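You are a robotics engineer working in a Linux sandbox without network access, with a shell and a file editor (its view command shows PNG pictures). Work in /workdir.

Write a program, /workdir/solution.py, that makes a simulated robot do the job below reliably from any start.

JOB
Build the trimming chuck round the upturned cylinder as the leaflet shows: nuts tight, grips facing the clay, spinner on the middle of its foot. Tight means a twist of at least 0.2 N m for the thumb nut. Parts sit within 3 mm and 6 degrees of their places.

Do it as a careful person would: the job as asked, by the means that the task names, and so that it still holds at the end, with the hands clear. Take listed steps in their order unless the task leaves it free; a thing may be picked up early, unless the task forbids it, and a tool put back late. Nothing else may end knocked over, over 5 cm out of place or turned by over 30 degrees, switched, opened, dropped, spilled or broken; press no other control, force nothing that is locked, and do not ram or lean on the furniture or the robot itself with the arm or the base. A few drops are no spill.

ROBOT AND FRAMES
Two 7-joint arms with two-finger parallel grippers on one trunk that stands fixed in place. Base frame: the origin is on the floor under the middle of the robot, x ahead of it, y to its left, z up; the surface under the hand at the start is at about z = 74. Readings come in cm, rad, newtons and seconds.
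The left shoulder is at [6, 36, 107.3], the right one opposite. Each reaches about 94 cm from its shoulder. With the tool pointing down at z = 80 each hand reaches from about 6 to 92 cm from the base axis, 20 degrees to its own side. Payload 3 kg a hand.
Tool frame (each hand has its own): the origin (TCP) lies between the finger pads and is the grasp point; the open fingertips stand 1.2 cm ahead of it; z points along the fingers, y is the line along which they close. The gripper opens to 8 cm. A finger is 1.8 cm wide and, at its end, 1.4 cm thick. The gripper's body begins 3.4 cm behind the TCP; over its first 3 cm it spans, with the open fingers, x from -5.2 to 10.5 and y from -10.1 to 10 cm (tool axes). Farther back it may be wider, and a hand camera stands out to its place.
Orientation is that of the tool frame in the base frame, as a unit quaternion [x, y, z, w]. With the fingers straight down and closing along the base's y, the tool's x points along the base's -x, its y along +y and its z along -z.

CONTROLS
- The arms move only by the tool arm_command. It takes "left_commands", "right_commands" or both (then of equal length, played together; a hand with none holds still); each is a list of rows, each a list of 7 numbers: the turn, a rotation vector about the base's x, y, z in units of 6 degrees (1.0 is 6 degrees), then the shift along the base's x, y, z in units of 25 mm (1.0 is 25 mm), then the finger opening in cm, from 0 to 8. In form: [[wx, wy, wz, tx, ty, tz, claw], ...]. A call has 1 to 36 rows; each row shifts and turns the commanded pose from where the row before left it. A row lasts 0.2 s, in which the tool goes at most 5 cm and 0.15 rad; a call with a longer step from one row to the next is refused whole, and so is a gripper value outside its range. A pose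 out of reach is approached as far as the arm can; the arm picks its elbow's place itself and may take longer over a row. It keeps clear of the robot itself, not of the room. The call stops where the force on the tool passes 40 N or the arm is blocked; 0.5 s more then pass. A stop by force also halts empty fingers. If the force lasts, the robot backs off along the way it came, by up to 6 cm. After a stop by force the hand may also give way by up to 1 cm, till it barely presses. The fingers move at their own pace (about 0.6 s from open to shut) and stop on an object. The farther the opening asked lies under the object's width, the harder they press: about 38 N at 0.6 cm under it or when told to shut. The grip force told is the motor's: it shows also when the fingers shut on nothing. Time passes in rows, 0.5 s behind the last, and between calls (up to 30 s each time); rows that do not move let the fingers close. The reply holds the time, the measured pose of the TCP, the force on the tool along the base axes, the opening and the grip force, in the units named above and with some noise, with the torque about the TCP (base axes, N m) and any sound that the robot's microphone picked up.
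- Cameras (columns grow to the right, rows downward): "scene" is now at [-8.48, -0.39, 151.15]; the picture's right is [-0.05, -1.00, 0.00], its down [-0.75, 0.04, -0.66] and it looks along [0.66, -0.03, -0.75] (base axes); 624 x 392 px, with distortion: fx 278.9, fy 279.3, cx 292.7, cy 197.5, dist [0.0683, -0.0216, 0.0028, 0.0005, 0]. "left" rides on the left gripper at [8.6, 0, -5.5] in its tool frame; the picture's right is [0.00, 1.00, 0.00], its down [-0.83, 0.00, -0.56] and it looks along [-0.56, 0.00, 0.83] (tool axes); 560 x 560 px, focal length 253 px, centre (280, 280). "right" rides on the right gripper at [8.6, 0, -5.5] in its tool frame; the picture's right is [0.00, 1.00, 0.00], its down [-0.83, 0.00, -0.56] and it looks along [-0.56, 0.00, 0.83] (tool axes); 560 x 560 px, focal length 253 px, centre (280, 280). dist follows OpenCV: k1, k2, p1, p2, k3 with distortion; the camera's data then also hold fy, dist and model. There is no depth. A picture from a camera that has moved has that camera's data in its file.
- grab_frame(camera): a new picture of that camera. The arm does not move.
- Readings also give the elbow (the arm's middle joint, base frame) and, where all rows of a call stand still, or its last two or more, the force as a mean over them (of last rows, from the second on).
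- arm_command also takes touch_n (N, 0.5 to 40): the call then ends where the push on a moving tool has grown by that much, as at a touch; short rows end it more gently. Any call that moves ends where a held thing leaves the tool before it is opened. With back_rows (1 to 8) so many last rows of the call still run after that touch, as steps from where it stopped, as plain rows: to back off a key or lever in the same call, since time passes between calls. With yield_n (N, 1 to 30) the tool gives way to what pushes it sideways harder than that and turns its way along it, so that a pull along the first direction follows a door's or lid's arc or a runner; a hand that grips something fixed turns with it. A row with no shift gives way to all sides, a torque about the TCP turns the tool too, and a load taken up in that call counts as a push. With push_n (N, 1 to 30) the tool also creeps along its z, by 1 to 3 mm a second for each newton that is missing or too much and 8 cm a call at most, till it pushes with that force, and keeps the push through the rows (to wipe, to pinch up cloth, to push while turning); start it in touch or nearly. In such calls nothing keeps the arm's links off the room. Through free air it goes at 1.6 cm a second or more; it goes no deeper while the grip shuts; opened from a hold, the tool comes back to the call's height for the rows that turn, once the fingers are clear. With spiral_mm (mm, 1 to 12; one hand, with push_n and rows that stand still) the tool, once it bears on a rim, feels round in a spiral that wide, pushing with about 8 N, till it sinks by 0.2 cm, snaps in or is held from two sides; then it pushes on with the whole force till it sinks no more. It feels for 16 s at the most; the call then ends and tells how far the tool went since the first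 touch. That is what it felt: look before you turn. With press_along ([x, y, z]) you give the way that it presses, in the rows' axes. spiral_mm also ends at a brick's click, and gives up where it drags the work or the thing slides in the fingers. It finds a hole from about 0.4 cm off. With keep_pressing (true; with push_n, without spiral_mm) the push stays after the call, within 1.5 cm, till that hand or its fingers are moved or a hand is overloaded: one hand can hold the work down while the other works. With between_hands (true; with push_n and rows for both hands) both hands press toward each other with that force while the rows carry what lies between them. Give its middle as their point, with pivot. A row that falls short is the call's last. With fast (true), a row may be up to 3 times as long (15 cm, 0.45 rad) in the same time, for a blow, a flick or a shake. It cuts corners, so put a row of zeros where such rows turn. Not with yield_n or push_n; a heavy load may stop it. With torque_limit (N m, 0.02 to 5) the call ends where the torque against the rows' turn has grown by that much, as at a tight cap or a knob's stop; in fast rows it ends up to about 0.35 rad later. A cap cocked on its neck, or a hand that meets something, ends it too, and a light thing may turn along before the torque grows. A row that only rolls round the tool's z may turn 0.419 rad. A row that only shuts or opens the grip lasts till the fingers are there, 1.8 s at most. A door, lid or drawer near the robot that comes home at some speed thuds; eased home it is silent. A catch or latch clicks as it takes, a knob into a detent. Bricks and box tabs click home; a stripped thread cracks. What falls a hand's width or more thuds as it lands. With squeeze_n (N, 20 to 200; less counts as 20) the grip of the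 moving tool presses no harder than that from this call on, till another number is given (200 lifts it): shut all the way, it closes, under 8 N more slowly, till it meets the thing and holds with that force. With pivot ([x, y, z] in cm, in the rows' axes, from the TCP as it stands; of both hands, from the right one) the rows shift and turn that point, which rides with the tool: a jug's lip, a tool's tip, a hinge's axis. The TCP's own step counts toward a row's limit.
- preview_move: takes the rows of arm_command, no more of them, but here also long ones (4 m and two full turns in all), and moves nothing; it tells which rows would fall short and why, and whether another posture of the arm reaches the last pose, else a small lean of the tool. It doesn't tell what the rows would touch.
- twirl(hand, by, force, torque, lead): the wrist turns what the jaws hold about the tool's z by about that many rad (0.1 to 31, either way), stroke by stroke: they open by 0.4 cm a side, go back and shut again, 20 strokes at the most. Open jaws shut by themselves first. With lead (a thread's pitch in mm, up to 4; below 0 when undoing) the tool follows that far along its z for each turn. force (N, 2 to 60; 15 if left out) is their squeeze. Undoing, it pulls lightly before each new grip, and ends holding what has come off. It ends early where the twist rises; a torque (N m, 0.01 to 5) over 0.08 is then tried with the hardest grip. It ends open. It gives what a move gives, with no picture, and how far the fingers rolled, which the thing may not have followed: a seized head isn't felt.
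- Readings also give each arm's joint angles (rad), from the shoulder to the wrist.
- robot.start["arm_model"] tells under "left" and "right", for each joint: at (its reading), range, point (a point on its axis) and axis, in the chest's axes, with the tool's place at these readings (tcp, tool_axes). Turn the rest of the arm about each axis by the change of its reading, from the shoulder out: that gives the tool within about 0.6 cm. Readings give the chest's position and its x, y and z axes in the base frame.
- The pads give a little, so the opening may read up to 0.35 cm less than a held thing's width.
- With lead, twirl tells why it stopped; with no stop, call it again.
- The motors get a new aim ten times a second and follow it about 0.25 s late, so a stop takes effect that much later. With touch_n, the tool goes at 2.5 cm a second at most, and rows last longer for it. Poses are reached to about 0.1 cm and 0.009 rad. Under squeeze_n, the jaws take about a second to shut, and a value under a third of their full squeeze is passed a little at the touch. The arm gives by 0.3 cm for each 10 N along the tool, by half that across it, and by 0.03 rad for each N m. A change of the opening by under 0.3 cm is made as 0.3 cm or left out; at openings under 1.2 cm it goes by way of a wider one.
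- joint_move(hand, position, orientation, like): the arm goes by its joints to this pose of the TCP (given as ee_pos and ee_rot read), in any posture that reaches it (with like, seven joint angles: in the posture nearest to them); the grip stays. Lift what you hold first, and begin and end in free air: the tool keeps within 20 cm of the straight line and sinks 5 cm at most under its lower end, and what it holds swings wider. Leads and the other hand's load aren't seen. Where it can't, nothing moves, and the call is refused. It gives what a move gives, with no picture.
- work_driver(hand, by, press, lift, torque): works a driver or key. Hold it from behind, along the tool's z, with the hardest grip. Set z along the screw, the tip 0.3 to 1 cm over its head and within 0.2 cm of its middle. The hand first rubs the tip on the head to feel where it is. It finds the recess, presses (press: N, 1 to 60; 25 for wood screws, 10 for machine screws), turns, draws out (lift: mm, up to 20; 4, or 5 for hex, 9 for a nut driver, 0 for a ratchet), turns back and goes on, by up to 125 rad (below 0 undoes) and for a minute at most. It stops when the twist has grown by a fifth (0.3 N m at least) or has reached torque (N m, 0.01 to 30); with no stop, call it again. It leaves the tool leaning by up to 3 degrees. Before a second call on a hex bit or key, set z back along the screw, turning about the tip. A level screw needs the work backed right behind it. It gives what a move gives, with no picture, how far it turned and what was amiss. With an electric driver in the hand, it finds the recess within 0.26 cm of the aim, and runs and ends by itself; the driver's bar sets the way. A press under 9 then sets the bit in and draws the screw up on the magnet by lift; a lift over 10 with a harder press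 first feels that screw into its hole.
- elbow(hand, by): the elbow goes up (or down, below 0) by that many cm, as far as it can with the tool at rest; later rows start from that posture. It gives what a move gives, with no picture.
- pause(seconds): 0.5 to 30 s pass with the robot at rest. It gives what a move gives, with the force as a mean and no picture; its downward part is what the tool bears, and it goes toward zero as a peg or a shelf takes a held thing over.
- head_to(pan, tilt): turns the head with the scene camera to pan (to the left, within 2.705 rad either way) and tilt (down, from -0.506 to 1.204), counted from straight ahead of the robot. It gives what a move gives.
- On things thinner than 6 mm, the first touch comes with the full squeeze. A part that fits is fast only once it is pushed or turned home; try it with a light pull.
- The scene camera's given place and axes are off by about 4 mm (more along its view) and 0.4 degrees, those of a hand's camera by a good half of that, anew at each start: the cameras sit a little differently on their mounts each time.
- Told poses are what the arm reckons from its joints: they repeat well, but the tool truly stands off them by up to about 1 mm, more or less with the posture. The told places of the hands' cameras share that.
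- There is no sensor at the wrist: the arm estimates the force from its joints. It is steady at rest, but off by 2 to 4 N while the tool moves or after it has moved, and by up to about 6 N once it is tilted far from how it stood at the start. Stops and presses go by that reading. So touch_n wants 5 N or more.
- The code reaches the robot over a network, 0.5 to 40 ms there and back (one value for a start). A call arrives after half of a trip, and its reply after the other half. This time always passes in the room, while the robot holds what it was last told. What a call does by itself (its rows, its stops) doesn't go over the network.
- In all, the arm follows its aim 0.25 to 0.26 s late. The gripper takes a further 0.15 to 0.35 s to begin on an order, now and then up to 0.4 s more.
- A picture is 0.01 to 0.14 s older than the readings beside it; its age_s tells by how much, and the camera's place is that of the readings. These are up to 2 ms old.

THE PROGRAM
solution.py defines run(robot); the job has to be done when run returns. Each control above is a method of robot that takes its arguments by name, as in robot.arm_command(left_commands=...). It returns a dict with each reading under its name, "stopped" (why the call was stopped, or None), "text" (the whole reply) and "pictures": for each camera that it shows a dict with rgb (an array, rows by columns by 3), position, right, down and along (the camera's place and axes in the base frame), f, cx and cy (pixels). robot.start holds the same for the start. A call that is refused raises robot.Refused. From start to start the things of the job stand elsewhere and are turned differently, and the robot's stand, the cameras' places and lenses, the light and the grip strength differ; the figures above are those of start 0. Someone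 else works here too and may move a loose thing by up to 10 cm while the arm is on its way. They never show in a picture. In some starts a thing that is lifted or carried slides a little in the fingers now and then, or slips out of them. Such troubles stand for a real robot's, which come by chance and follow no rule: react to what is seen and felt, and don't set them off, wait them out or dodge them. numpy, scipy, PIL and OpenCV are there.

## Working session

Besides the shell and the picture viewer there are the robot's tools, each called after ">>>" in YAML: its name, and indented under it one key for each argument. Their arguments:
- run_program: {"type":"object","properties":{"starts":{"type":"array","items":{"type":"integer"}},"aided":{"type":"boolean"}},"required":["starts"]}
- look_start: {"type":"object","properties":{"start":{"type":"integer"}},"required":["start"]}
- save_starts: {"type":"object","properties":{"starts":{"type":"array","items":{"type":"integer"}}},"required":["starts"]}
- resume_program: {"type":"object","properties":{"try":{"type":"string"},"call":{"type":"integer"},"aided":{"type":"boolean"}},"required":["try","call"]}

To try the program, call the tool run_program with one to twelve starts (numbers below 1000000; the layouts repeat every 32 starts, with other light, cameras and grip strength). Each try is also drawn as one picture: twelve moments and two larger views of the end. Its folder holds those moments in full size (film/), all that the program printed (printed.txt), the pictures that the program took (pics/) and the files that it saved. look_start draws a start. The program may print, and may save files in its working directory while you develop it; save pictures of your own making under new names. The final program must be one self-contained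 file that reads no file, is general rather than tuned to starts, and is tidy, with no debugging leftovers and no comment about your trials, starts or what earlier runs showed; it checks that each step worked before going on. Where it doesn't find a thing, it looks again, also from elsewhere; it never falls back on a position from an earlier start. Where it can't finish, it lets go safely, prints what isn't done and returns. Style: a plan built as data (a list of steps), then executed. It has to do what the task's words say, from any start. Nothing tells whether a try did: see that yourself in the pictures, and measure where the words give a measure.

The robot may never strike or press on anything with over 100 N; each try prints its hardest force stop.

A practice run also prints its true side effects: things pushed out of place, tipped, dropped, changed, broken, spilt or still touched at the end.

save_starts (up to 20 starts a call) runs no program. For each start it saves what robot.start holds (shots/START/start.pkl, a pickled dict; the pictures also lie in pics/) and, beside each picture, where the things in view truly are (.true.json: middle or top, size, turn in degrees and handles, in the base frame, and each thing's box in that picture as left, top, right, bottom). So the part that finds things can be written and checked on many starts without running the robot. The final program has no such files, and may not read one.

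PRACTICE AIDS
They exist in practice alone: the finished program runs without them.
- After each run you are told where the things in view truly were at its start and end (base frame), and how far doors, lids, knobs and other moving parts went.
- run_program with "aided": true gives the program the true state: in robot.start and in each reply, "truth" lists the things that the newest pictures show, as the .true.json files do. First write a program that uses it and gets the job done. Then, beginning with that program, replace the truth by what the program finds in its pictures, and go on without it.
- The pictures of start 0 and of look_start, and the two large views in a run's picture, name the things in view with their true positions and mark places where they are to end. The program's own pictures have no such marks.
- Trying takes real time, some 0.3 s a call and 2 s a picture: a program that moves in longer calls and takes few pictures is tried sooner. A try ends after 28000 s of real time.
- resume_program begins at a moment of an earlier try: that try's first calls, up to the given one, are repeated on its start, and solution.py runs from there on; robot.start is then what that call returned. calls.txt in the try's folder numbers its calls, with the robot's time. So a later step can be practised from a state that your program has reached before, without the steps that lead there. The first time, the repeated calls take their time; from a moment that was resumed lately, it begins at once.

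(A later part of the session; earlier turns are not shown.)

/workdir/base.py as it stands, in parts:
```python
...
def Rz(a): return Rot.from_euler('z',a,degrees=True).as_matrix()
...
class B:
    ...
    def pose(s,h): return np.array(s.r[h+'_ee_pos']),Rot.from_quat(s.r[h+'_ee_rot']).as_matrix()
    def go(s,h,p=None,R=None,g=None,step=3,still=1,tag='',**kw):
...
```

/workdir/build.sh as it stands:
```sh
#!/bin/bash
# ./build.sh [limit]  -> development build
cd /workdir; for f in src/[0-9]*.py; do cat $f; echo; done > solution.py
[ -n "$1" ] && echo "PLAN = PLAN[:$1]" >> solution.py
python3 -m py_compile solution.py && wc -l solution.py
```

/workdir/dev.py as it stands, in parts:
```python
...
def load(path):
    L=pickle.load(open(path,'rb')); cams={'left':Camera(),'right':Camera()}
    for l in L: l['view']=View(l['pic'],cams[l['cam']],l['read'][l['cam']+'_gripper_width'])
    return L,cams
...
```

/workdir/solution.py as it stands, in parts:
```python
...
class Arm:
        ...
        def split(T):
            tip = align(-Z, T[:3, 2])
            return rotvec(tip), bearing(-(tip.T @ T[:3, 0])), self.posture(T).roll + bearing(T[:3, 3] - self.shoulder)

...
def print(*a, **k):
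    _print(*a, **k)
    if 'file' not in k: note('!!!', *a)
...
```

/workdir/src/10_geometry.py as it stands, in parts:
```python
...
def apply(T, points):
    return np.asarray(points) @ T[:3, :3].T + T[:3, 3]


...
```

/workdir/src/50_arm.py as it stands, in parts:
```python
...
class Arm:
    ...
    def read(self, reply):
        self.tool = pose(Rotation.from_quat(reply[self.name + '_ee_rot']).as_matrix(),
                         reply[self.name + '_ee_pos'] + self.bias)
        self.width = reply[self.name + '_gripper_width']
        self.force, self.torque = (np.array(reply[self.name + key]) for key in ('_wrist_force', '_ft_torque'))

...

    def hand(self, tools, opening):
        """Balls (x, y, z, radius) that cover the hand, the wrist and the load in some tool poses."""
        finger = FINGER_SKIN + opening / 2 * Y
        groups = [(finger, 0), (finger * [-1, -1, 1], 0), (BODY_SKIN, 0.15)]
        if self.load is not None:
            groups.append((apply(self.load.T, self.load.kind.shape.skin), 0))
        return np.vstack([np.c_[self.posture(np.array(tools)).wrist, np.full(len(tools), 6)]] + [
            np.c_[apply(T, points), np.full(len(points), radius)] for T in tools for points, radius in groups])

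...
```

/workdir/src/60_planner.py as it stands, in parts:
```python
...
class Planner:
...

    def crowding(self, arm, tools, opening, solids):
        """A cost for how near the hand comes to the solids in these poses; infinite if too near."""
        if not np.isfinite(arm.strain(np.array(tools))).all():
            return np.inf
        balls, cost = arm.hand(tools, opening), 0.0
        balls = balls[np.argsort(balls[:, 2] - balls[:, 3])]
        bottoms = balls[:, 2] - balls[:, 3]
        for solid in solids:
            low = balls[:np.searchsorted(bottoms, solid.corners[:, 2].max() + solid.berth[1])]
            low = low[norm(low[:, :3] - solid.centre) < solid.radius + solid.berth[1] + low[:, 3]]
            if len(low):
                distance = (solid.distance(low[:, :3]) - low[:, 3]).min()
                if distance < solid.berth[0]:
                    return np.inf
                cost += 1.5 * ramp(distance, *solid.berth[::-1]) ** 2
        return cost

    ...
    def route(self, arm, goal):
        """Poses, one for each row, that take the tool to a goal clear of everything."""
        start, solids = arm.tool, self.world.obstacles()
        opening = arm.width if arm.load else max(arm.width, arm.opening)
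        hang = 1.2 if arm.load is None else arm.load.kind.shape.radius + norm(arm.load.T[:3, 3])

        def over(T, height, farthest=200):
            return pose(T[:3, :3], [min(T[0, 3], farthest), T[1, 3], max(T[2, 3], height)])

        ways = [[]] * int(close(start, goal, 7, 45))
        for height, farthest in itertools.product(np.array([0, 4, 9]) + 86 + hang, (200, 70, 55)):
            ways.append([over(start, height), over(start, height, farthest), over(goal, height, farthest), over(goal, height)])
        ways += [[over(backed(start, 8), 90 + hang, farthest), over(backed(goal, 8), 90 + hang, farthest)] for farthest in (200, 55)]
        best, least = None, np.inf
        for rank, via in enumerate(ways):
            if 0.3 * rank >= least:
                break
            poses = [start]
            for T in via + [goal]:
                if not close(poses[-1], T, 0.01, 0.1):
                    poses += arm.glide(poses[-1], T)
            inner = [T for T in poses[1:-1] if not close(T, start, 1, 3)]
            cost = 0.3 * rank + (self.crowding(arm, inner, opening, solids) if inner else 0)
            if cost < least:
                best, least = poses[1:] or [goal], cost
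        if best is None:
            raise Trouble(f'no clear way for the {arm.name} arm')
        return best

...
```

```bash
cd /workdir; python3 - <<'E'
import re
def sub(f,a,b,c=1):
    s=open(f).read(); assert a in s,(f,a); open(f,'w').write(s.replace(a,b) if c==0 else s.replace(a,b,c))
sub('src/50_arm.py','''    def hand(self, tools, opening):
        """Balls (x, y, z, radius) that cover the hand, the wrist and the load in some tool poses."""''','''    def hand(self, tools, opening, load):
        """Balls (x, y, z, radius) that cover the hand, the wrist and a load in some tool poses."""''')
sub('src/50_arm.py','''        if self.load is not None:
            groups.append((apply(self.load.T, self.load.kind.shape.skin), 0))''','''        if load:
            groups.append((apply(load.T, load.kind.shape.skin), 0))''')
sub('src/60_planner.py','def crowding(self, arm, tools, opening, solids):','def crowding(self, arm, tools, opening, solids, load=None):')
sub('src/60_planner.py','arm.hand(tools, opening), 0.0','arm.hand(tools, opening, load), 0.0')
sub('src/60_planner.py','self.crowding(arm, inner, opening, solids) if inner','self.crowding(arm, inner, opening, solids, arm.load) if inner')
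E
cat > ed.py <<'E'
def sub(f,a,b,c=1):
    f='/workdir/src/'+f if not f.startswith('/') else f
    s=open(f).read(); assert a in s,(f,a); assert c==0 or s.count(a)==1,(f,a,s.count(a)); open(f,'w').write(s.replace(a,b))
E
./build.sh 7
```

```text
1675 solution.py
```

>>> run_program:
  starts: [6,15]
  aided: true

```text
start 6: the program ran to its end; ended at 751 s after 353 calls; force stops 0; side effects: none; picture: runs/014_start6/film.png
truly, at the start (base frame, cm): chuck plate middle [64.4, 16.5, 76.6], turned -88.0 degrees; chuck slider middle [67.3, 50.6, 75.8], turned 167.0 degrees; chuck rod middle [76.0, 51.0, 77.9], turned -90.0 degrees; rubber grip middle [47.9, -22.4, 75.0], turned -8.0 degrees; chuck slider middle [66.0, 44.5, 75.8], turned 0.0 degrees; chuck rod middle [76.0, 44.5, 77.9], turned -90.0 degrees; rubber grip middle [73.0, -25.9, 75.0], turned -144.0 degrees; chuck slider middle [48.5, 35.4, 74.9], turned -7.0 degrees; chuck rod middle [76.0, 38.0, 77.9], turned -90.0 degrees; rubber grip middle [80.6, -16.4, 75.6], turned 139.0 degrees; rim cushion middle [41.8, -5.8, 74.5], turned 36.0 degrees; leather-hard cylinder middle [64.8, -3.6, 79.1], turned -163.0 degrees; trimming spinner middle [66.5, -13.5, 75.6], turned -90.0 degrees; thumb nut middle [67.2, 31.6, 74.7], turned -101.0 degrees; thumb nut middle [74.5, 60.0, 74.7], turned 25.0 degrees; thumb nut middle [45.9, 30.7, 74.7], turned 75.0 degrees
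truly, at the end (base frame, cm): chuck plate middle [64.3, 16.6, 76.6], turned -88.0 degrees; chuck slider middle [60.4, 22.8, 77.1], turned 122.0 degrees; rubber grip middle [47.9, -22.4, 75.0], turned -8.0 degrees; chuck slider middle [71.7, 16.9, 77.1], turned 2.0 degrees; chuck rod middle [76.0, 44.5, 77.9], turned -90.0 degrees; rubber grip middle [73.0, -25.9, 75.0], turned -144.0 degrees; chuck slider middle [60.9, 10.0, 77.1], turned -118.0 degrees; chuck rod middle [76.0, 38.0, 77.9], turned -90.0 degrees; rubber grip middle [80.6, -16.4, 75.6], turned 139.0 degrees; rim cushion middle [41.8, -5.8, 74.5], turned 36.0 degrees; leather-hard cylinder middle [64.8, -3.6, 79.1], turned -163.0 degrees; trimming spinner middle [66.5, -13.5, 75.6], turned -90.0 degrees; thumb nut middle [59.3, 24.5, 78.7], turned -162.0 degrees; thumb nut middle [73.7, 16.9, 78.7], turned 40.0 degrees; slider board middle [66.0, 44.5, 75.3], turned -90.0 degrees
mount slider: the left arm did not get there: stopped in row 4 (left hand): the held thing left the tool; the commanded pose is now the measured one
t 751 calls 353 pics 47 real 1072 cpu 40 elbow -37.29

start 15: the program ran to its end; ended at 1177 s after 675 calls; force stops 0; side effects: none; picture: runs/014_start15/film.png
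truly, at the start (base frame, cm): chuck plate middle [73.0, 1.3, 76.6], turned -92.0 degrees; chuck slider middle [93.5, 39.5, 74.9], turned -103.0 degrees; chuck rod middle [81.0, 36.0, 77.9], turned -90.0 degrees; rubber grip middle [53.2, -34.5, 75.0], turned -149.0 degrees; chuck slider middle [71.0, 29.5, 75.8], turned 0.0 degrees; chuck rod middle [81.0, 29.5, 77.9], turned -90.0 degrees; rubber grip middle [89.3, -23.6, 75.0], turned 147.0 degrees; chuck slider middle [72.5, 45.1, 74.9], turned 20.0 degrees; chuck rod middle [81.0, 23.0, 77.9], turned -90.0 degrees; rubber grip middle [77.1, -25.6, 75.9], turned 41.0 degrees; rim cushion middle [45.5, -25.0, 74.5], turned -70.0 degrees; leather-hard cylinder middle [76.6, -41.3, 76.7], turned -175.0 degrees; trimming spinner middle [71.5, -28.5, 75.6], turned -90.0 degrees; thumb nut middle [51.5, 30.9, 74.7], turned -97.0 degrees; thumb nut middle [58.1, 48.4, 74.7], turned 10.0 degrees; thumb nut middle [67.5, 38.4, 75.6], turned 91.0 degrees
truly, at the end (base frame, cm): chuck plate middle [73.2, 1.3, 76.6], turned -92.0 degrees; chuck slider middle [69.3, -4.8, 77.1], turned -122.0 degrees; chuck rod middle [81.0, 36.0, 77.9], turned -90.0 degrees; rubber grip middle [53.2, -34.5, 75.0], turned -149.0 degrees; chuck slider middle [80.6, 1.0, 77.1], turned -2.0 degrees; chuck rod middle [81.0, 29.5, 77.9], turned -90.0 degrees; rubber grip middle [89.3, -23.6, 75.0], turned 147.0 degrees; chuck slider middle [69.8, 7.9, 77.1], turned 118.0 degrees; chuck rod middle [81.0, 23.0, 77.9], turned -90.0 degrees; rubber grip middle [77.1, -25.6, 75.9], turned 41.0 degrees; rim cushion middle [45.5, -25.0, 74.5], turned -70.0 degrees; leather-hard cylinder middle [76.6, -41.3, 76.7], turned -175.0 degrees; trimming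 spinner middle [71.5, -28.5, 75.6], turned -90.0 degrees; thumb nut middle [68.9, 9.7, 78.7], turned -94.0 degrees; thumb nut middle [58.1, 48.4, 74.7], turned 10.0 degrees; thumb nut middle [82.6, 0.9, 78.7], turned -143.0 degrees
t 1177 calls 675 pics 44 real 1763 cpu 35 elbow -37.71
```

```bash
cd /workdir; cut -c1-230 runs/014_start6/log.txt
```

```text
[42s c29 p12] mount right [-0.07  0.04  0.03] [ 0.23 -0.13 -0.03] | true plate err [ 0.04 -0.   -0.47] yaw 2/-88.0 tilt 0/0
[67s c38 p16] mount left [-0.21  0.14  0.44] [ 0.19 -0.01  0.05] | true plate err [-0.01 -0.03 -0.48] yaw 2/-88.0 tilt 0/0
[67s c38 p16] survey 15 
[67s c38 p16] ===== mount slider 0 
[89s c40 p17] follow slider 0.66 0.09 0.5 | true slider err [ 0.02  0.   -0.2 ] yaw 0/0.0 tilt 0/0
[89s c40 p17] move slider left True 1.2 lean 0 0 open 4.4 
[93s c42 p18] follow slider 0.61 0.04 0.12 | true slider err [ 0.03 -0.01 -0.16] yaw 0/0.0 tilt 0/0
[103s c49 p18] gripped 2.57 [-0.3 -3.   0. ] 
[108s c52 p19] load 0.68 0.68 [-0.18  0.01 -0.03] [ 0.11 -0.26  0.01] | true slider err [ 0.17 -0.02 -0.19] yaw 3/2.0 tilt 1/0
[108s c52 p19] plate 0.82 0.03 0.06 
[116s c56 p19] touch -0.09 [-0.4 -1.8  3.4] [0.03 0.01] 
[122s c61 p20] plate 0.93 0.03 0.03 
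[122s c61 p20] home slider 0.79 [-0.07  0.01 -0.02] [-0.02  0.15 -0.34] | true slider err [ 0.01 -0.07 -0.1 ] yaw 2/2.0 tilt 0/0
[122s c61 p20] ===== mount slider 120 
[126s c63 p21] follow slider 0.52 0.25 0.07 | true slider err [ 0.   -0.07  0.04] yaw 167/167.0 tilt 0/0
[126s c63 p21] move slider left True 1.1 lean 0 0 open 4.4 
[127s c65 p22] follow slider 0.51 0.05 0.22 | true slider err [ 0.01 -0.03  0.02] yaw 167/167.0 tilt 0/0
[138s c72 p22] gripped 2.57 [-0.2 -0.2  0.8] 
[141s c74 p22] STOP stopped in row 4 (left hand): the held thing left the tool; the commanded pose is now the measured one 
[141s c74 p22] !!! mount slider: the left arm did not get there: stopped in row 4 (left hand): the held thing left the tool; the commanded pose is now the measured one 
[147s c80 p24] follow slider 0.67 0.03 0.13 | true slider err [ 0.07 -0.06  0.04] yaw 168/168.0 tilt 0/0
[147s c80 p24] move slider left True 1.1 lean 0 0 open 4.4 
[148s c82 p25] follow slider 0.57 0.04 0.05 | true slider err [ 0.03 -0.06  0.03] yaw 168/168.0 tilt 0/0
[158s c89 p25] gripped 2.57 [ 0.3 -1.7  0.2] 
[164s c92 p26] load 0.78 0.52 [-0.19  0.01  0.19] [-0.   -0.54  0.02] | true slider err [ 0.05 -0.1  -0.2 ] yaw 122/122.0 tilt 0/0
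[164s c92 p26] plate 0.92 0.03 0.07 
[172s c96 p26] touch -0.03 [-0.3 -2.3  0. ] [ 0.01 -0.03] 
[178s c101 p27] plate 0.88 0.04 0.02 
[178s c101 p27] home slider 0.74 [ 0.01  0.02 -0.02] [-0.08 -0.12 -0.1 ] | true slider err [ 0.04 -0.03 -0.08] yaw 122/122.0 tilt 0/0
[178s c101 p27] ===== mount slider -120 
[180s c103 p28] follow slider 0.9 0.07 0.23 | true slider err [ 0.11 -0.05 -0.18] yaw -7/-7.0 tilt 0/0
[180s c103 p28] move slider left True 1.3 lean 0 0 open 4.4 
[184s c105 p29] follow slider 0.72 0.19 0.16 | true slider err [ 0.04  0.03 -0.02] yaw -7/-7.0 tilt 0/0
[194s c112 p29] gripped 2.57 [ 1.6 -1.   1.3] 
[201s c115 p30] load 0.75 0.48 [-0.06  0.02  0.18] [ 0.01 -0.51 -0.  ] | true slider err [-0.02 -0.07 -0.15] yaw -117/-117.0 tilt 1/0
[201s c115 p30] plate 0.69 0.04 0.07 
[209s c119 p30] touch -0.04 [-0.3 -0.9  2. ] [-0.07 -0.08] 
[216s c124 p31] plate 0.73 0.03 0.01 
[216s c124 p31] home slider 0.75 [-0.03 -0.05 -0.03] [-0.08 -0.02  0.1 ] | true slider err [ 0.03 -0.04 -0.13] yaw -117/-117.0 tilt 0/0
[216s c124 p31] ===== mount nut 0 
[219s c126 p32] follow nut 0.96 0.27 0.1 | true nut err [0.13 0.02 0.04] yaw 22/75.0 tilt 0/0
[219s c126 p32] move nut left True 0.9 lean 0 0 open 4.3 
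[221s c128 p33] follow nut 0.95 0.01 0.03 | true nut err [0.14 0.02 0.04] yaw 22/75.0 tilt 0/0
[229s c133 p33] gripped 2.48 [-0.6 -1.3  0.5] 
[234s c136 p34] load 1.08 1.08 [ 0.02  0.01 -0.  ] [ 0.03 -0.24  0.18] | true nut err [ 0.07  0.03 -0.01] yaw 2/56.0 tilt 0/0
[234s c136 p34] plate 0.9 0.04 0.15 
[239s c140 p34] touch 0.04 [ 0.8 -1.7 -0.7] [0.06 0.06] 
[245s c145 p35] plate 0.93 0.01 0.12 
[245s c145 p35] home nut 0.99 [0.03 0.04 0.01] [-0.08 -0.08 -0.82] | true nut err [ 0.    0.03 -0.03] yaw 2/57.0 tilt 0/0
[245s c145 p35] ===== tighten nut 0 
[251s c147 p36] plate 0.66 0.02 0.11 
[251s c147 p36] slack 0.99 [-0.    0.    0.54] | true nut err [-0.01 -0.01 -0.09] yaw 2/57.0 tilt 0/0
[251s c147 p36] strokes left 0 180 
[264s c153 p36] stroke 0 180 2.48 2.48 0.01 [ 0.25  0.07 -0.05] [ 0.  -1.3  0.2] [-0.1 -2.4  4.1] None 
[281s c159 p36] stroke 1 180 2.48 2.48 -0.03 [ 0.19  0.14 -0.09] [ 0.2 -2.6  0.1] [ 0.2 -1.8  0.9] None 
[294s c165 p36] STOP stopped in row 4 (left hand): the torque grew by the amount asked; the commanded pose is now the measured one 
[294s c165 p36] stroke 2 28 2.48 2.48 -0.2 [0.08 0.18 0.11] [ 2.9 -4.  -0.1] [-0.7 -1.2  2.7] stopped in row 4 (left hand): the torque grew by the amount asked; the commanded pose is now the measured one 
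[299s c169 p37] plate 0.76 0.02 0.06 
[299s c169 p37] slack 0.89 [-0.   -0.    0.43] | true nut err [-0.02 -0.   -0.09] yaw 12/29.0 tilt 0/0
[302s c171 p38] plate 0.73 0.04 0.07 
[302s c171 p38] slack 0.96 [-0.01  0.01  0.44] | true nut err [-0.01 -0.   -0.12] yaw 11/29.0 tilt 0/0
[302s c171 p38] strokes left 0 180 
[318s c179 p38] stroke 0 180 2.48 2.48 -0.02 [0.06 0.1  0.04] [ 0.4 -3.3  0.5] [ 0.2 -1.  -0.3] None 
[335s c185 p38] stroke 1 180 2.48 2.48 0.14 [0.21 0.06 0.04] [-0.2 -2.1  0.9] [-0.3 -2.5  0.1] None 
[353s c191 p38] stroke 2 180 2.48 2.48 -0.15 [ 0.16 -0.08  0.04] [-0.7 -2.2  0.6] [-4.  -1.1  2. ] None 
[370s c197 p38] stroke 3 180 2.48 2.48 0.02 [0.21 0.07 0.04] [-0.6 -1.8  0.9] [-1.4 -2.3  0.6] None 
[388s c203 p38] stroke 4 180 2.48 2.48 -0.03 [0.16 0.18 0.06] [-1.3 -1.9  0.1] [-0.6  0.6  2.2] None 
[405s c209 p38] stroke 5 180 2.48 2.48 -0.02 [ 0.17  0.16 -0.07] [-0.7 -2.7 -0.2] [-0.1 -1.3  0.8] None 
[422s c215 p38] stroke 6 180 2.48 2.48 0.05 [ 0.18 -0.1  -0.02] [-0.4 -2.9 -0.2] [-2.5  1.5  0.1] None 
[440s c221 p38] stroke 7 179 2.48 2.48 -0.1 [ 0.31 -0.05 -0.08] [-1.5  0.9  0.4] [-4.  -1.3  2.1] None 
[457s c227 p38] stroke 8 180 2.48 2.48 0.1 [-0.05 -0.14 -0.01] [-0.5 -3.3 -0.6] [-2.7 -0.2  0.9] None 
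[474s c233 p38] STOP stopped in row 23 (left hand): the torque grew by the amount asked; the commanded pose is now the measured one 
[474s c233 p38] stroke 9 169 2.48 2.48 0.02 [ 0.1  -0.17  0.26] [-1.7 -1.4  1.4] [-0.5 -2.3  1.3] stopped in row 23 (left hand): the torque grew by the amount asked; the commanded pose is now the measured one 
[479s c237 p39] plate 0.83 0.04 0.15 
[479s c237 p39] slack 0.97 [-0.    0.02 -0.04] | true nut err [ 0.   -0.05 -0.08] yaw 21/40.0 tilt 0/0
[479s c237 p39] ===== mount nut 120 
[482s c239 p40] follow nut 0.93 0.15 0.64 | true nut err [ 0.04 -0.02  0.04] yaw 26/-101.0 tilt 0/0
[482s c239 p40] move nut left True 0.9 lean 0 0 open 4.3 
[485s c241 p41] follow nut 0.87 0.06 0.29 | true nut err [-0.02  0.01  0.02] yaw 26/-101.0 tilt 0/0
[495s c248 p41] gripped 2.48 [-0.7 -1.1 -0.2] 
[500s c251 p42] load 1.08 0.99 [-0.05  0.02  0.12] [-0.16 -1.    0.28] | true nut err [ 0.07  0.   -0.09] yaw -22/-148.0 tilt 1/1
[500s c251 p42] plate 1.3 0.08 0.04 
[505s c255 p42] touch -0.01 [-0.5 -0.7  1.8] [0.02 0.02] 
[511s c260 p43] plate 0.97 0.03 0.08 
[511s c260 p43] home nut 0.93 [0.04 0.04 0.  ] [0.   0.07 0.3 ] | true nut err [ 0.1   0.01 -0.04] yaw -21/-148.0 tilt 0/0
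[511s c260 p43] ===== tighten nut 120 
[517s c262 p44] plate 0.92 0.07 0.06 
[517s c262 p44] slack 0.95 [-0.   -0.    0.57] | true nut err [ 0.07 -0.09 -0.06] yaw 15/-148.0 tilt 0/0
[517s c262 p44] strokes left 0 180 
[532s c270 p44] stroke 0 180 2.48 2.48 0.09 [0.33 0.   0.08] [-0.1 -2.5  1.8] [-0.7 -2.4  3.4] None 
[547s c274 p44] stroke 1 180 2.48 2.48 0.02 [ 0.09  0.02 -0.07] [-0.1 -1.7 -0.9] [-1.8 -1.3 -0.8] None 
[564s c280 p44] stroke 2 180 2.48 2.48 -0.03 [ 0.29 -0.08  0.09] [-2.8 -2.1 -0.7] [-1.  -2.9  0.6] None 
[581s c286 p44] stroke 3 180 2.48 2.48 0.06 [ 0.35  0.15 -0.05] [-0.2 -2.9  0.2] [-0.2 -2.4  0.2] None 
[598s c292 p44] stroke 4 180 2.48 2.48 -0.01 [0.35 0.   0.09] [-0.3 -2.4 -0.6] [-3.7 -2.6  0.7] None 
[615s c298 p44] stroke 5 180 2.48 2.48 0.04 [0.1  0.03 0.12] [-0.5 -1.6  1.9] [-2.   1.4  0.8] None 
[629s c304 p44] STOP stopped in row 5 (left hand): the torque grew by the amount asked; the commanded pose is now the measured one 
[629s c304 p44] stroke 6 34 2.48 2.48 -0.08 [0.08 0.02 0.15] [-0.6 -2.3 -2.4] [-0.4 -1.8 -0.3] stopped in row 5 (left hand): the torque grew by the amount asked; the commanded pose is now the measured one 
[634s c308 p45] plate 0.95 0.06 0.07 
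[634s c308 p45] slack 0.93 [-0.    0.    0.25] | true nut err [ 0.05 -0.03 -0.09] yaw 18/179.0 tilt 0/0
[637s c310 p46] plate 0.95 0.04 0.08 
[637s c310 p46] slack 0.95 [-0.   -0.    0.26] | true nut err [ 0.01 -0.06 -0.1 ] yaw 18/179.0 tilt 0/0
[637s c310 p46] strokes left 0 180 
[651s c318 p46] stroke 0 180 2.48 2.48 0.13 [ 0.41  0.05 -0.05] [-0.7 -2.5  0.3] [ 2.8 -6.3 -1.3] None 
[669s c324 p46] stroke 1 180 2.48 2.48 -0.02 [ 0.19 -0.09  0.05] [-0.2 -2.7  0.7] [-1.9 -5.5  0.4] None 
[685s c330 p46] stroke 2 180 2.48 2.48 0.22 [ 0.32 -0.12  0.  ] [ 0.5 -2.2 -1. ] [-2.4 -2.7 -1.1] None 
[704s c336 p46] stroke 3 180 2.48 2.48 -0.05 [ 0.29  0.01 -0.06] [ 0.2 -2.7  1.2] [-0.3 -3.7 -3.5] None 
[722s c342 p46] stroke 4 180 2.48 2.48 -0.02 [0.01 0.19 0.06] [ 0.1 -1.4  0.7] [ 1.7 -4.3 -0.8] None 
[740s c348 p46] STOP stopped in row 22 (left hand): the torque grew by the amount asked; the commanded pose is now the measured one 
[740s c348 p46] stroke 5 164 2.48 2.48 0.01 [ 0.42 -0.04  0.09] [ 0.  -1.1 -1.1] [-1.  -1.9 -2. ] stopped in row 22 (left hand): the torque grew by the amount asked; the commanded pose is now the measured one 
[745s c352 p47] plate 1.15 0.03 0.1 
[745s c352 p47] slack 0.93 [ 0.01  0.   -0.07] | true nut err [ 0.04 -0.05 -0.12] yaw 35/-162.0 tilt 0/0
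[751s c353 p47] !!! t 751 calls 353 pics 47 real 1072 cpu 40 elbow -37.29 
```

```bash
cd /workdir; grep -v ' stroke ' runs/014_start15/log.txt | cut -c1-200; grep ' stroke ' runs/014_start15/log.txt | cut -c1-200 | awk 'NR<4 || (NR>55 && NR<75)'
```

```text
[47s c29 p12] mount right [-0.11  0.22  0.25] [-0.06  0.12  0.13] | true plate err [-0.06  0.03 -0.4 ] yaw -2/-92.0 tilt 1/0
[69s c38 p16] mount left [-0.08 -0.13  0.13] [ 0.29 -0.05 -0.04] | true plate err [-0.   -0.04 -0.36] yaw -2/-92.0 tilt 1/0
[69s c38 p16] survey 15 
[69s c38 p16] ===== mount slider 0 
[87s c40 p17] follow slider 0.6 0.26 0.86 | true slider err [ 0.06  0.05 -0.13] yaw -0/0.0 tilt 1/0
[87s c40 p17] move slider left True 2.4 lean 8 8 open 4.4 
[89s c42 p18] follow slider 0.66 0.21 0.81 | true slider err [0.01 0.01 0.06] yaw -0/0.0 tilt 0/0
[100s c49 p18] gripped 2.54 [0.6 0.3 0.4] 
[105s c52 p19] load 0.95 0.84 [-0.16  0.01  0.08] [0.15 0.17 0.3 ] | true slider err [ 0.18  0.06 -0.11] yaw -2/-2.0 tilt 1/1
[105s c52 p19] plate 1.18 0.07 0.78 
[113s c56 p19] touch -0.04 [ 3.3 -0.7  2.4] [0.06 0.  ] 
[120s c61 p20] plate 1.14 0.03 0.02 
[120s c61 p20] home slider 0.86 [-0.09  0.01 -0.02] [-0.33  0.46 -0.09] | true slider err [ 0.    0.02 -0.  ] yaw -2/-2.0 tilt 1/0
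[120s c61 p20] ===== mount slider 120 
[124s c63 p21] follow slider 0.84 0.17 0.75 | true slider err [ 0.01  0.05 -0.11] yaw 20/20.0 tilt 1/0
[124s c63 p21] move slider left True 2.0 lean 1 1 open 4.4 
[130s c65 p22] follow slider 0.68 0.15 0.71 | true slider err [-0.07  0.03  0.01] yaw 20/20.0 tilt 0/0
[138s c70 p22] gripped 2.57 [0.6 0.1 0. ] 
[145s c73 p23] load 0.74 0.74 [-0.05  0.02  0.05] [ 0.04 -0.02 -0.1 ] | true slider err [ 0.03 -0.11 -0.01] yaw 118/118.0 tilt 0/0
[145s c73 p23] plate 0.98 0.11 0.48 
[153s c77 p23] touch -0.03 [0.3 0.6 1.1] [0.01 0.02] 
[159s c82 p24] plate 0.85 0.09 0.43 
[159s c82 p24] home slider 0.8 [-0.02  0.08  0.  ] [0.06 0.27 0.17] | true slider err [0.02 0.01 0.03] yaw 118/118.0 tilt 0/0
[159s c82 p24] ===== mount slider -120 
[163s c84 p25] follow slider 0.98 0.26 0.1 | true slider err [ 0.04 -0.06 -0.  ] yaw -103/-103.0 tilt 0/0
[163s c84 p25] move slider left False 10.9 lean 32 False open 8.0 
[168s c86 p26] follow slider 0.61 0.06 0.14 | true slider err [-0.   -0.05  0.04] yaw -103/-103.0 tilt 0/0
[176s c91 p26] gripped 7.02 [ 1.7 -0.9  0.1] 
[178s c92 p26] set down 27 [39.96  4.08 76.05] 
[195s c100 p27] follow slider 0.93 0.03 9.49 | true slider err [-0.05 -0.05 -0.01] yaw 21/21.0 tilt 0/0
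[195s c100 p27] move slider left True 1.4 lean 0 0 open 4.4 
[199s c102 p28] follow slider 0.69 0.07 0.26 | true slider err [-0.02 -0.01  0.04] yaw 20/21.0 tilt 0/0
[209s c109 p28] gripped 2.57 [-0.3  0.6 -0.9] 
[217s c112 p29] load 0.72 0.72 [-0.11  0.02  0.05] [-0.09  0.25  0.17] | true slider err [-0.02 -0.06 -0.07] yaw -123/-122.0 tilt 0/0
[217s c112 p29] plate 0.75 0.03 0.25 
[225s c116 p29] touch -0.01 [-0.6 -0.1  3.8] [ 0.02 -0.04] 
[232s c121 p30] plate 0.77 0.1 0.07 
[232s c121 p30] home slider 0.73 [ 0.03  0.04 -0.03] [-0.16  0.06  0.29] | true slider err [-0.04 -0.09 -0.  ] yaw -122/-122.0 tilt 0/0
[232s c121 p30] ===== mount nut 0 
[236s c123 p31] follow nut 1.04 0.14 1.38 | true nut err [0.02 0.04 0.14] yaw 1/91.0 tilt 0/0
[236s c123 p31] move nut left True 4.2 lean 16 16 open 4.3 
[238s c125 p32] follow nut 0.94 0.03 0.58 | true nut err [0.02 0.07 0.12] yaw 1/91.0 tilt 0/0
[248s c132 p32] gripped 2.46 [-0.9  1.5 -1.6] 
[255s c135 p33] load 0.9 0.81 [ 0.02  0.02 -0.02] [ 0.07  1.22 -0.12] | true nut err [-0.15 -0.    0.11] yaw 142/-128.0 tilt 1/0
[255s c135 p33] plate 0.69 0.11 0.53 
[260s c139 p33] touch 0.62 [0.8 0.4 0.2] [-0.08  0.02] 
[262s c141 p34] load 0.89 0.89 [-0. -0.  0.] [ 0.01  0.02 -0.06] | true nut err [-0.17  0.03  0.09] yaw 142/-128.0 tilt 1/1
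[262s c141 p34] plate 0.71 0.04 0.07 
[267s c145 p34] touch 0.65 [-0.6 -1.9  0.7] [0.   0.01] 
[271s c146 p34] STOP stopped in row 2 (left hand): it sank and bears again, or is held from two sides; the commanded pose is now the measured one 
[272s c147 p34] spiral 0.04 [-0.4 -0.9  0.2] [-0.26  0.03] 
[278s c152 p35] plate 0.68 0.01 0.08 
[278s c152 p35] home nut 1.03 [-0.1  -0.    0.01] [-0.16 -0.06 -0.1 ] | true nut err [-0.05 -0.02  0.08] yaw 142/-128.0 tilt 0/0
[278s c152 p35] ===== tighten nut 0 
[280s c154 p36] plate 0.62 0.08 0.07 
[280s c154 p36] slack 1.01 [-0.   -0.    0.55] | true nut err [ 0.06 -0.07 -0.04] yaw -2/-128.0 tilt 0/0
[280s c154 p36] strokes left 20 36 
[910s c555 p36] STOP stopped in row 5 (left hand): the torque grew by the amount asked; the commanded pose is now the measured one 
[915s c559 p37] plate 0.8 0.22 0.28 
[915s c559 p37] slack 1.01 [-0.    0.   -0.05] | true nut err [ 0.07 -0.01  0.03] yaw 19/-143.0 tilt 0/0
[915s c559 p37] ===== mount nut 120 
[919s c561 p38] follow nut 1.04 0.13 1.14 | true nut err [ 0.04 -0.08  0.04] yaw -8/-97.0 tilt 0/0
[919s c561 p38] move nut left True 0.9 lean 0 0 open 4.3 
[920s c563 p39] follow nut 0.99 0.01 0.55 | true nut err [ 0.04 -0.07  0.04] yaw -7/-97.0 tilt 0/0
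[930s c570 p39] gripped 2.46 [ 0.2 -0.5 -1.2] 
[935s c573 p40] load 1.01 1.01 [ 0.04  0.03 -0.  ] [ 0.03 -0.07  0.23] | true nut err [ 0.   -0.01  0.  ] yaw 9/-81.0 tilt 1/1
[935s c573 p40] plate 1.05 0.14 0.03 
[940s c577 p40] touch 0.49 [-0.8  1.1  0.3] [ 0.05 -0.03] 
[941s c579 p41] load 1.0 1.0 [ 0. -0. -0.] [-0.01  0.02  0.16] | true nut err [-0.04  0.02 -0.02] yaw 10/-81.0 tilt 0/0
[941s c579 p41] plate 1.04 0.04 0.12 
[947s c583 p41] touch 0.02 [-1.   1.  -0.7] [-0.04  0.05] 
[953s c588 p42] plate 1.03 0.01 0.1 
[953s c588 p42] home nut 1.01 [-0.03  0.02  0.  ] [-0.06  0.07  0.26] | true nut err [0.07 0.01 0.04] yaw 10/-80.0 tilt 0/0
[953s c588 p42] ===== tighten nut 120 
[956s c590 p43] plate 1.06 0.06 0.21 
[956s c590 p43] slack 1.02 [-0.    0.    0.57] | true nut err [0.08 0.04 0.02] yaw 9/-80.0 tilt 0/0
[956s c590 p43] strokes left 0 180 
[1168s c670 p43] STOP stopped in row 3 (left hand): the torque grew by the amount asked; the commanded pose is now the measured one 
[1173s c674 p44] plate 1.06 0.03 0.1 
[1173s c674 p44] slack 0.97 [-0.    0.01 -0.02] | true nut err [ 0.01 -0.04  0.02] yaw -4/-94.0 tilt 0/0
[1177s c675 p44] !!! t 1177 calls 675 pics 44 real 1763 cpu 35 elbow -37.71 
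[289s c161 p36] stroke 0 36 2.5 2.5 -0.07 [ 0.08  0.16 -0.2 ] [ 1.9 -0.8 -0.5] [-0.4 -1.  -0.5] None 
[298s c167 p36] stroke 1 36 2.5 2.5 -0.05 [-0.08  0.   -0.16] [ 0.6 -1.5 -0.8] [-0.8 -1.4 -1.3] None 
[307s c173 p36] stroke 2 37 2.5 2.5 -0.05 [-0.16  0.08 -0.22] [ 1.1 -0.4 -0.1] [ 1.1 -2.7 -0.3] None 
[805s c489 p36] stroke 55 36 2.5 2.5 0.02 [ 0.14  0.04 -0.03] [ 2.9 -5.1 -0.8] [ 0.  -2.5 -0.3] None 
[814s c495 p36] stroke 56 37 2.5 2.46 -0.08 [ 0.11 -0.1  -0.01] [ 0.6 -0.2 -0.8] [ 3.4  1.9 -1.6] None 
[824s c501 p36] stroke 57 36 2.46 2.46 -0.01 [-0.05 -0.05 -0.06] [ 0.2 -0.9 -0.9] [ 1.2  2.9 -1.9] None 
[834s c507 p36] stroke 58 36 2.46 2.46 0.13 [ 0.15 -0.04 -0.07] [-0.3 -1.8 -1.9] [ 5.2  0.7 -2. ] None 
[844s c513 p36] stroke 59 36 2.5 2.5 -0.04 [ 0.13  0.04 -0.03] [-1.3  0.2  0. ] [-0.8  2.9 -1.8] None 
[854s c519 p36] stroke 60 36 2.46 2.54 0.01 [-0.03  0.   -0.08] [-1.1 -0.6  0. ] [ 1.2 -0.4 -1.5] None 
[863s c525 p36] stroke 61 36 2.54 2.57 -0.2 [ 0.03 -0.02 -0.01] [ 2.5 -0.6 -1.5] [-2.3  3.8 -0.4] None 
[873s c531 p36] stroke 62 36 2.54 2.57 -0.06 [-0.09 -0.02  0.04] [ 2.3 -1.3 -0.7] [ 2.7  3.2 -1.5] None 
[883s c537 p36] stroke 63 36 2.54 2.57 -0.13 [ 0.01 -0.02  0.02] [ 2.2 -1.9 -1.7] [ 3.9  1.4 -1.7] None 
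[892s c543 p36] stroke 64 37 2.54 2.57 -0.16 [-0.19 -0.06 -0.14] [ 1.1 -0.9 -0.9] [4.7 2.  0. ] None 
[901s c549 p36] stroke 65 36 2.54 2.57 -0.1 [ 0.06  0.22 -0.06] [-1.  -0.2 -1.3] [ 2.3  1.4 -0.7] None 
[910s c555 p36] stroke 66 31 2.54 2.57 -0.16 [ 0.11 -0.08 -0.08] [2.3 0.7 0. ] [ 0.1  1.5 -1.3] stopped in row 5 (left hand): the torque grew by the amount asked; the commanded pose is now the measure
[970s c598 p43] stroke 0 180 2.5 2.5 -0.03 [ 0.07 -0.01 -0.09] [-0.3 -2.2 -1.2] [-2.3 -3.  -1.9] None 
[986s c604 p43] stroke 1 180 2.5 2.5 0.11 [ 0.   -0.14 -0.01] [-0.4  0.2 -0.9] [-3.5 -0.2 -0.9] None 
[1002s c610 p43] stroke 2 180 2.5 2.5 -0.06 [-0.26 -0.08  0.02] [-0.9  0.3 -2. ] [-3.9 -0.1  1.6] None 
[1020s c616 p43] stroke 3 180 2.5 2.5 0.09 [-0.12  0.11 -0.05] [-0.5  0.4 -1.4] [ 0.4  0.8 -2.2] None 
[1037s c622 p43] stroke 4 180 2.5 2.5 -0.04 [-0.12 -0.04 -0.03] [ 1.   1.1 -1.4] [-3.5  0.3  0.3] None 
[1055s c628 p43] stroke 5 180 2.5 2.5 -0.08 [-0.13 -0.02 -0.11] [ 0.1  0.6 -1.4] [-0.2  1.4 -1.3] None 
[1072s c634 p43] stroke 6 180 2.5 2.5 -0.09 [-0.11 -0.09  0.03] [ 0.5  1.2 -2. ] [ 0.2  1.4 -0.8] None 
```

```bash
cd /workdir; sed -n 225,236p runs/014_start6/calls.txt | cut -c1-260; ls runs/014_start6; cat base.py | head -60
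```

```text
225 449.0 s arm_command
226 451.4 s arm_command
227 456.8 s arm_command
228 458.5 s arm_command
229 463.8 s arm_command
230 464.8 s arm_command
231 465.7 s arm_command
232 467.8 s arm_command
233 474.1 s arm_command
234 475.5 s arm_command
235 477.2 s arm_command
236 478.9 s arm_command
calls.txt
film
film.png
log.txt
pics
pics.pkl
printed.txt
solution.py
import numpy as np, time, pickle, json
from scipy.spatial.transform import Rotation as Rot
def Rz(a): return Rot.from_euler('z',a,degrees=True).as_matrix()
def Ry(a): return Rot.from_euler('y',a,degrees=True).as_matrix()
def Rx(a): return Rot.from_euler('x',a,degrees=True).as_matrix()
DOWN=np.diag([-1.,1,-1])
class B:
    def __init__(s,robot):
        s.robot=robot; s.r=robot.start; s.g={'left':8,'right':8}; s.log=[]; s.cmd={}
        if 'left_ee_pos' not in s.r: s.r=robot.pause(seconds=0.5)
        for h in s.g: s.g[h]=8 if s.r[h+'_finger_force']<3 and s.r[h+'_gripper_width']>7.8 else (0 if s.r[h+'_finger_force']>3 else s.r[h+'_gripper_width'])
    def pose(s,h): return np.array(s.r[h+'_ee_pos']),Rot.from_quat(s.r[h+'_ee_rot']).as_matrix()
    def go(s,h,p=None,R=None,g=None,step=3,still=1,tag='',**kw):
        p0,R0=s.pose(h)
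        c=s.cmd.get(h)
        if c is not None and np.linalg.norm(c[0]-p0)<.15: p0,R0=c[0]*.7+p0*.3,c[1]
        if p is None:p=p0
        if R is None:R=R0
        if g is not None: s.g[h]=g
        g=s.g[h]
        w=Rot.from_matrix(R@R0.T).as_rotvec(); d=np.array(p)-p0
        n=int(max(1,np.ceil(np.linalg.norm(d)/step),np.ceil(np.linalg.norm(w)/0.14)))
        rows=[list(w/n/np.radians(6))+list(d/n/2.5)+[g]]*n+[[0]*6+[g]]*still
        s.r=s.robot.arm_command(**{h+'_commands':rows},**kw)
        s.cmd[h]=None if s.r['stopped'] or 'push_n' in kw else (np.array(p,float),R)
        s.show(h,tag,p,R)
    def show(s,h,tag='',p=None,R=None):
        r=s.r; p1,R1=s.pose(h)
        e='' if p is None else f'err {np.round(p1-p,2)} {np.round(np.degrees(Rot.from_matrix(R1@R.T).as_rotvec()),1)}'
        extra={k:v for k,v in r.items() if not (k.startswith(('left','right','chest','head')) or k in('text','t','truth','pictures','stopped'))}
        if tag or r['stopped']: print(tag,h[0],r['t'],p1,e,'F',r[h+'_wrist_force'],'T',r[h+'_ft_torque'],'w',r[h+'_gripper_width'],r[h+'_finger_force'],(r['stopped'] or '')[:110],{k:v for k,v in extra.items() if not k.startswith('stop')} or '')
    def look(s,h,tag=''):
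        r=s.robot.grab_frame(camera=h)
        s.log.append(dict(tag=tag,cam=h,pic=r['pictures'][h],truth=r.get('truth'),read={k:v for k,v in s.r.items() if k not in('pictures','truth')}))
        return r
    def save(s): pickle.dump(s.log,open('log.pkl','wb'))
    def truth(s,h,name):
        r=s.look(h,'t_'+name); print('  TRUTH',[(t['name'][-6:],t['centre'],t['yaw'],t['tilt']) for t in r['truth'] if name in t['name']])
    def call(s,h,name,**kw):
        s.r=getattr(s.robot,name)(**kw); s.cmd[h]=None; s.show(h,name)
def Y(a,p=0): return Rz(a)@Ry(p)@DOWN
def U(a): return np.array([np.cos(np.radians(a)),np.sin(np.radians(a)),0])
Z=np.array([0,0,1.])
```

```bash
cd /workdir; cp base.py solution.py; cat >> solution.py <<'E'
def run(robot):
    b=B(robot); h='left'; b.g[h]=0
    p,R=b.pose(h); print(p,b.r['left_gripper_width'],b.r['left_finger_force'])
    def tq(n=3):
        out=[]
        for _ in range(n):
            r=robot.pause(seconds=0.5); out.append(r[h+'_ft_torque'][2])
        b.r=r; return out
    def yaw(): 
        return np.degrees(Rot.from_matrix(R@b.pose(h)[1].T).as_rotvec()[2])
    def tr():
        r=robot.grab_frame(camera=h)
        return [(t['name'][-5:],t['centre'],t['yaw']) for t in r['truth'] if ('nut' in t['name'] and np.hypot(*(np.array(t['centre'])-p)[:2])<2) or 'plate' in t['name']]
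    print('idle',tq(6),tr())
    print(robot.pause(seconds=2)['text'])
    for a in [60,120,135]+list(range(140,200,4)):
        b.go(h,p,Rz(-a)@R,still=0)
        first=b.r[h+'_ft_torque'][2]; snd=[l for l in b.r['text'].split('\n') if 'sound' in l or 'heard' in l]
        print(a,round(yaw(),1),first,tq(),b.r[h+'_gripper_width'],b.r[h+'_finger_force'],tr() if a%8==4 or a<140 else '',snd or '',b.r['stopped'] or '')
E
```

```text
(no output)
```

>>> resume_program:
  try: "runs/014_start6"
  call: 232
  aided: true

```text
start 6: the program ran to its end; ended at 551 s after 91 calls; force stops 0; side effects: tc nut2 is still touched; picture: runs/015_start6/film.png
truly, at the start (base frame, cm): chuck plate middle [64.4, 16.5, 76.6], turned -88.0 degrees; chuck slider middle [67.3, 50.6, 75.8], turned 167.0 degrees; chuck rod middle [76.0, 51.0, 77.9], turned -90.0 degrees; rubber grip middle [47.9, -22.4, 75.0], turned -8.0 degrees; chuck slider middle [66.0, 44.5, 75.8], turned 0.0 degrees; chuck rod middle [76.0, 44.5, 77.9], turned -90.0 degrees; rubber grip middle [73.0, -25.9, 75.0], turned -144.0 degrees; chuck slider middle [48.5, 35.4, 74.9], turned -7.0 degrees; chuck rod middle [76.0, 38.0, 77.9], turned -90.0 degrees; rubber grip middle [80.6, -16.4, 75.6], turned 139.0 degrees; rim cushion middle [41.8, -5.8, 74.5], turned 36.0 degrees; leather-hard cylinder middle [64.8, -3.6, 79.1], turned -163.0 degrees; trimming spinner middle [66.5, -13.5, 75.6], turned -90.0 degrees; thumb nut middle [67.2, 31.6, 74.7], turned -101.0 degrees; thumb nut middle [74.5, 60.0, 74.7], turned 25.0 degrees; thumb nut middle [45.9, 30.7, 74.7], turned 75.0 degrees
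truly, at the end (base frame, cm): chuck plate middle [64.4, 16.5, 76.6], turned -88.0 degrees; chuck slider middle [60.4, 22.8, 77.1], turned 122.0 degrees; chuck rod middle [76.0, 51.0, 77.9], turned -90.0 degrees; rubber grip middle [47.9, -22.4, 75.0], turned -8.0 degrees; chuck slider middle [71.7, 16.8, 77.1], turned 2.0 degrees; chuck rod middle [76.0, 44.5, 77.9], turned -90.0 degrees; rubber grip middle [73.0, -25.9, 75.0], turned -144.0 degrees; chuck slider middle [60.9, 9.9, 77.1], turned -118.0 degrees; chuck rod middle [76.0, 38.0, 77.9], turned -90.0 degrees; rubber grip middle [80.6, -16.4, 75.6], turned 139.0 degrees; rim cushion middle [41.8, -5.8, 74.5], turned 36.0 degrees; leather-hard cylinder middle [64.8, -3.6, 79.1], turned -163.0 degrees; trimming spinner middle [66.5, -13.5, 75.6], turned -90.0 degrees; thumb nut middle [67.2, 31.6, 74.7], turned -101.0 degrees; thumb nut middle [74.5, 60.0, 74.7], turned 25.0 degrees; thumb nut middle [73.8, 16.9, 78.7], turned 40.0 degrees
pos: [73.78, 16.88, 79.52]
left_ee_rot: [-0.098, 0.995, -0.002, -0.001]
left_wrist_force: [-1.9, -1.8, 1.8]
left_mean force: [-0.23, -2.18, 0.94]
left_ft_torque: [0.15, -0.09, -0.04]
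left_gripper_width: 2.48
left_finger_force: 20.5
left_joint angles: [0.14, 0.85, 0.162, 1.531, -0.169, 0.775, 0.564]
left_elbow: [34.7, 30.61, 122.0]
right_ee_pos: [36.82, -35.78, 104.82]
right_ee_rot: [0.002, 1.0, 0.001, -0.001]
right_wrist_force: [0.8, -0.4, -1.8]
right_mean force: [0.69, -0.23, -1.71]
right_ft_torque: [0.14, 0.02, 0.04]
right_gripper_width: 7.99
right_finger_force: 0.1
right_joint angles: [-0.742, -0.969, 0.688, 2.773, 0.581, 1.269, -0.497]
right_elbow: [-7.0, -17.01, 130.49]
chest position: [-0.01, 0.02, 107.32]
chest axes: [[1.0, 0.0, 0.0], [0.0, 1.0, 0.0], [0.0, 0.0, 1.0]]
head pan, tilt: [0.122, 0.864]
60 60.0 0.08 [0.07, 0.07, 0.05] 2.48 20.6 [('plate', [64.4, 16.5, 76.6], -88.0), ('b nut', [73.8, 16.9, 78.8], 149.0)]  
120 120.1 0.15 [0.12, 0.11, 0.12] 2.48 21.1 [('plate', [64.4, 16.5, 76.6], -88.0), ('b nut', [73.8, 16.9, 78.8], 89.0)]  
135 135.0 -0.08 [-0.12, -0.11, -0.1] 2.48 20.5 [('plate', [64.4, 16.5, 76.6], -88.0), ('b nut', [73.8, 16.9, 78.7], 74.0)]  
140 139.9 -0.03 [-0.04, -0.06, -0.07] 2.48 20.7 [('plate', [64.4, 16.5, 76.6], -88.0), ('b nut', [73.8, 16.9, 78.7], 69.0)]  
144 144.1 0.03 [0.01, 0.01, -0.02] 2.48 21.3   
148 147.8 0.04 [0.04, 0.07, 0.05] 2.48 20.7 [('plate', [64.4, 16.5, 76.6], -88.0), ('b nut', [73.8, 16.9, 78.7], 61.0)]  
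152 151.8 0.16 [0.1, 0.11, 0.07] 2.48 21.4   
156 156.0 0.1 [0.09, 0.1, 0.0] 2.48 20.3 [('plate', [64.4, 16.5, 76.6], -88.0), ('b nut', [73.8, 16.9, 78.7], 53.0)]  
160 159.7 0.19 [0.08, 0.12, 0.07] 2.48 21.0   
164 163.6 0.16 [0.09, 0.06, 0.05] 2.48 20.5 [('plate', [64.4, 16.5, 76.6], -88.0), ('b nut', [73.8, 16.9, 78.7], 46.0)]  
168 167.8 0.22 [0.1, 0.07, 0.11] 2.48 21.2   
172 171.6 0.3 [0.26, 0.22, 0.25] 2.48 20.7 [('plate', [64.4, 16.5, 76.6], -88.0), ('b nut', [73.8, 16.9, 78.7], 41.0)]  
176 175.6 0.17 [0.16, 0.09, 0.12] 2.48 20.7   
180 179.7 0.2 [0.13, 0.04, 0.11] 2.51 22.3 [('plate', [64.4, 16.5, 76.6], -88.0), ('b nut', [73.8, 16.9, 78.7], 40.0)]  
184 -176.1 0.0 [-0.03, 0.01, -0.09] 2.54 20.9   
188 -172.2 0.04 [-0.06, -0.07, -0.02] 2.54 21.2 [('plate', [64.4, 16.5, 76.6], -88.0), ('b nut', [73.8, 16.9, 78.7], 40.0)]  
192 -167.8 -0.07 [-0.07, -0.08, -0.05] 2.54 21.0   
196 -163.8 0.13 [0.08, 0.06, 0.08] 2.51 20.0 [('plate', [64.4, 16.5, 76.6], -88.0), ('b nut', [73.8, 16.9, 78.7], 40.0)]
```

```bash
cd /workdir; cp base.py solution.py; cat >> solution.py <<'E'
def run(robot):
    b=B(robot); h='left'; b.g[h]=0
    p,R=b.pose(h)
    def tq(n=2):
        out=[]
        for _ in range(n):
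            r=robot.pause(seconds=0.5); out.append(r[h+'_ft_torque'][2])
        b.r=r; return round(float(np.mean(out)),2)
    def tr():
        r=robot.grab_frame(camera=h)
        return [t['yaw'] for t in r['truth'] if ('nut' in t['name'] and np.hypot(*(np.array(t['centre'])-p)[:2])<2) or 'plate' in t['name']]
    b.go(h,p,R,still=3,squeeze_n=200)
    print(b.r['left_gripper_width'],b.r['left_finger_force'])
    for a in [60,120]+list(range(130,156,3))+list(range(156,230,2)):
        b.go(h,p,Rz(-a)@R,still=0)
        first=b.r[h+'_ft_torque'][2]; snd=[l for l in b.r['text'].split('\n') if 'sound' in l or 'heard' in l]
        print(a,first,tq(),b.r[h+'_gripper_width'],tr() if a%4==0 else '',snd or '',b.r['stopped'] or '',end=' | ')
E
```

```text
(no output)
```

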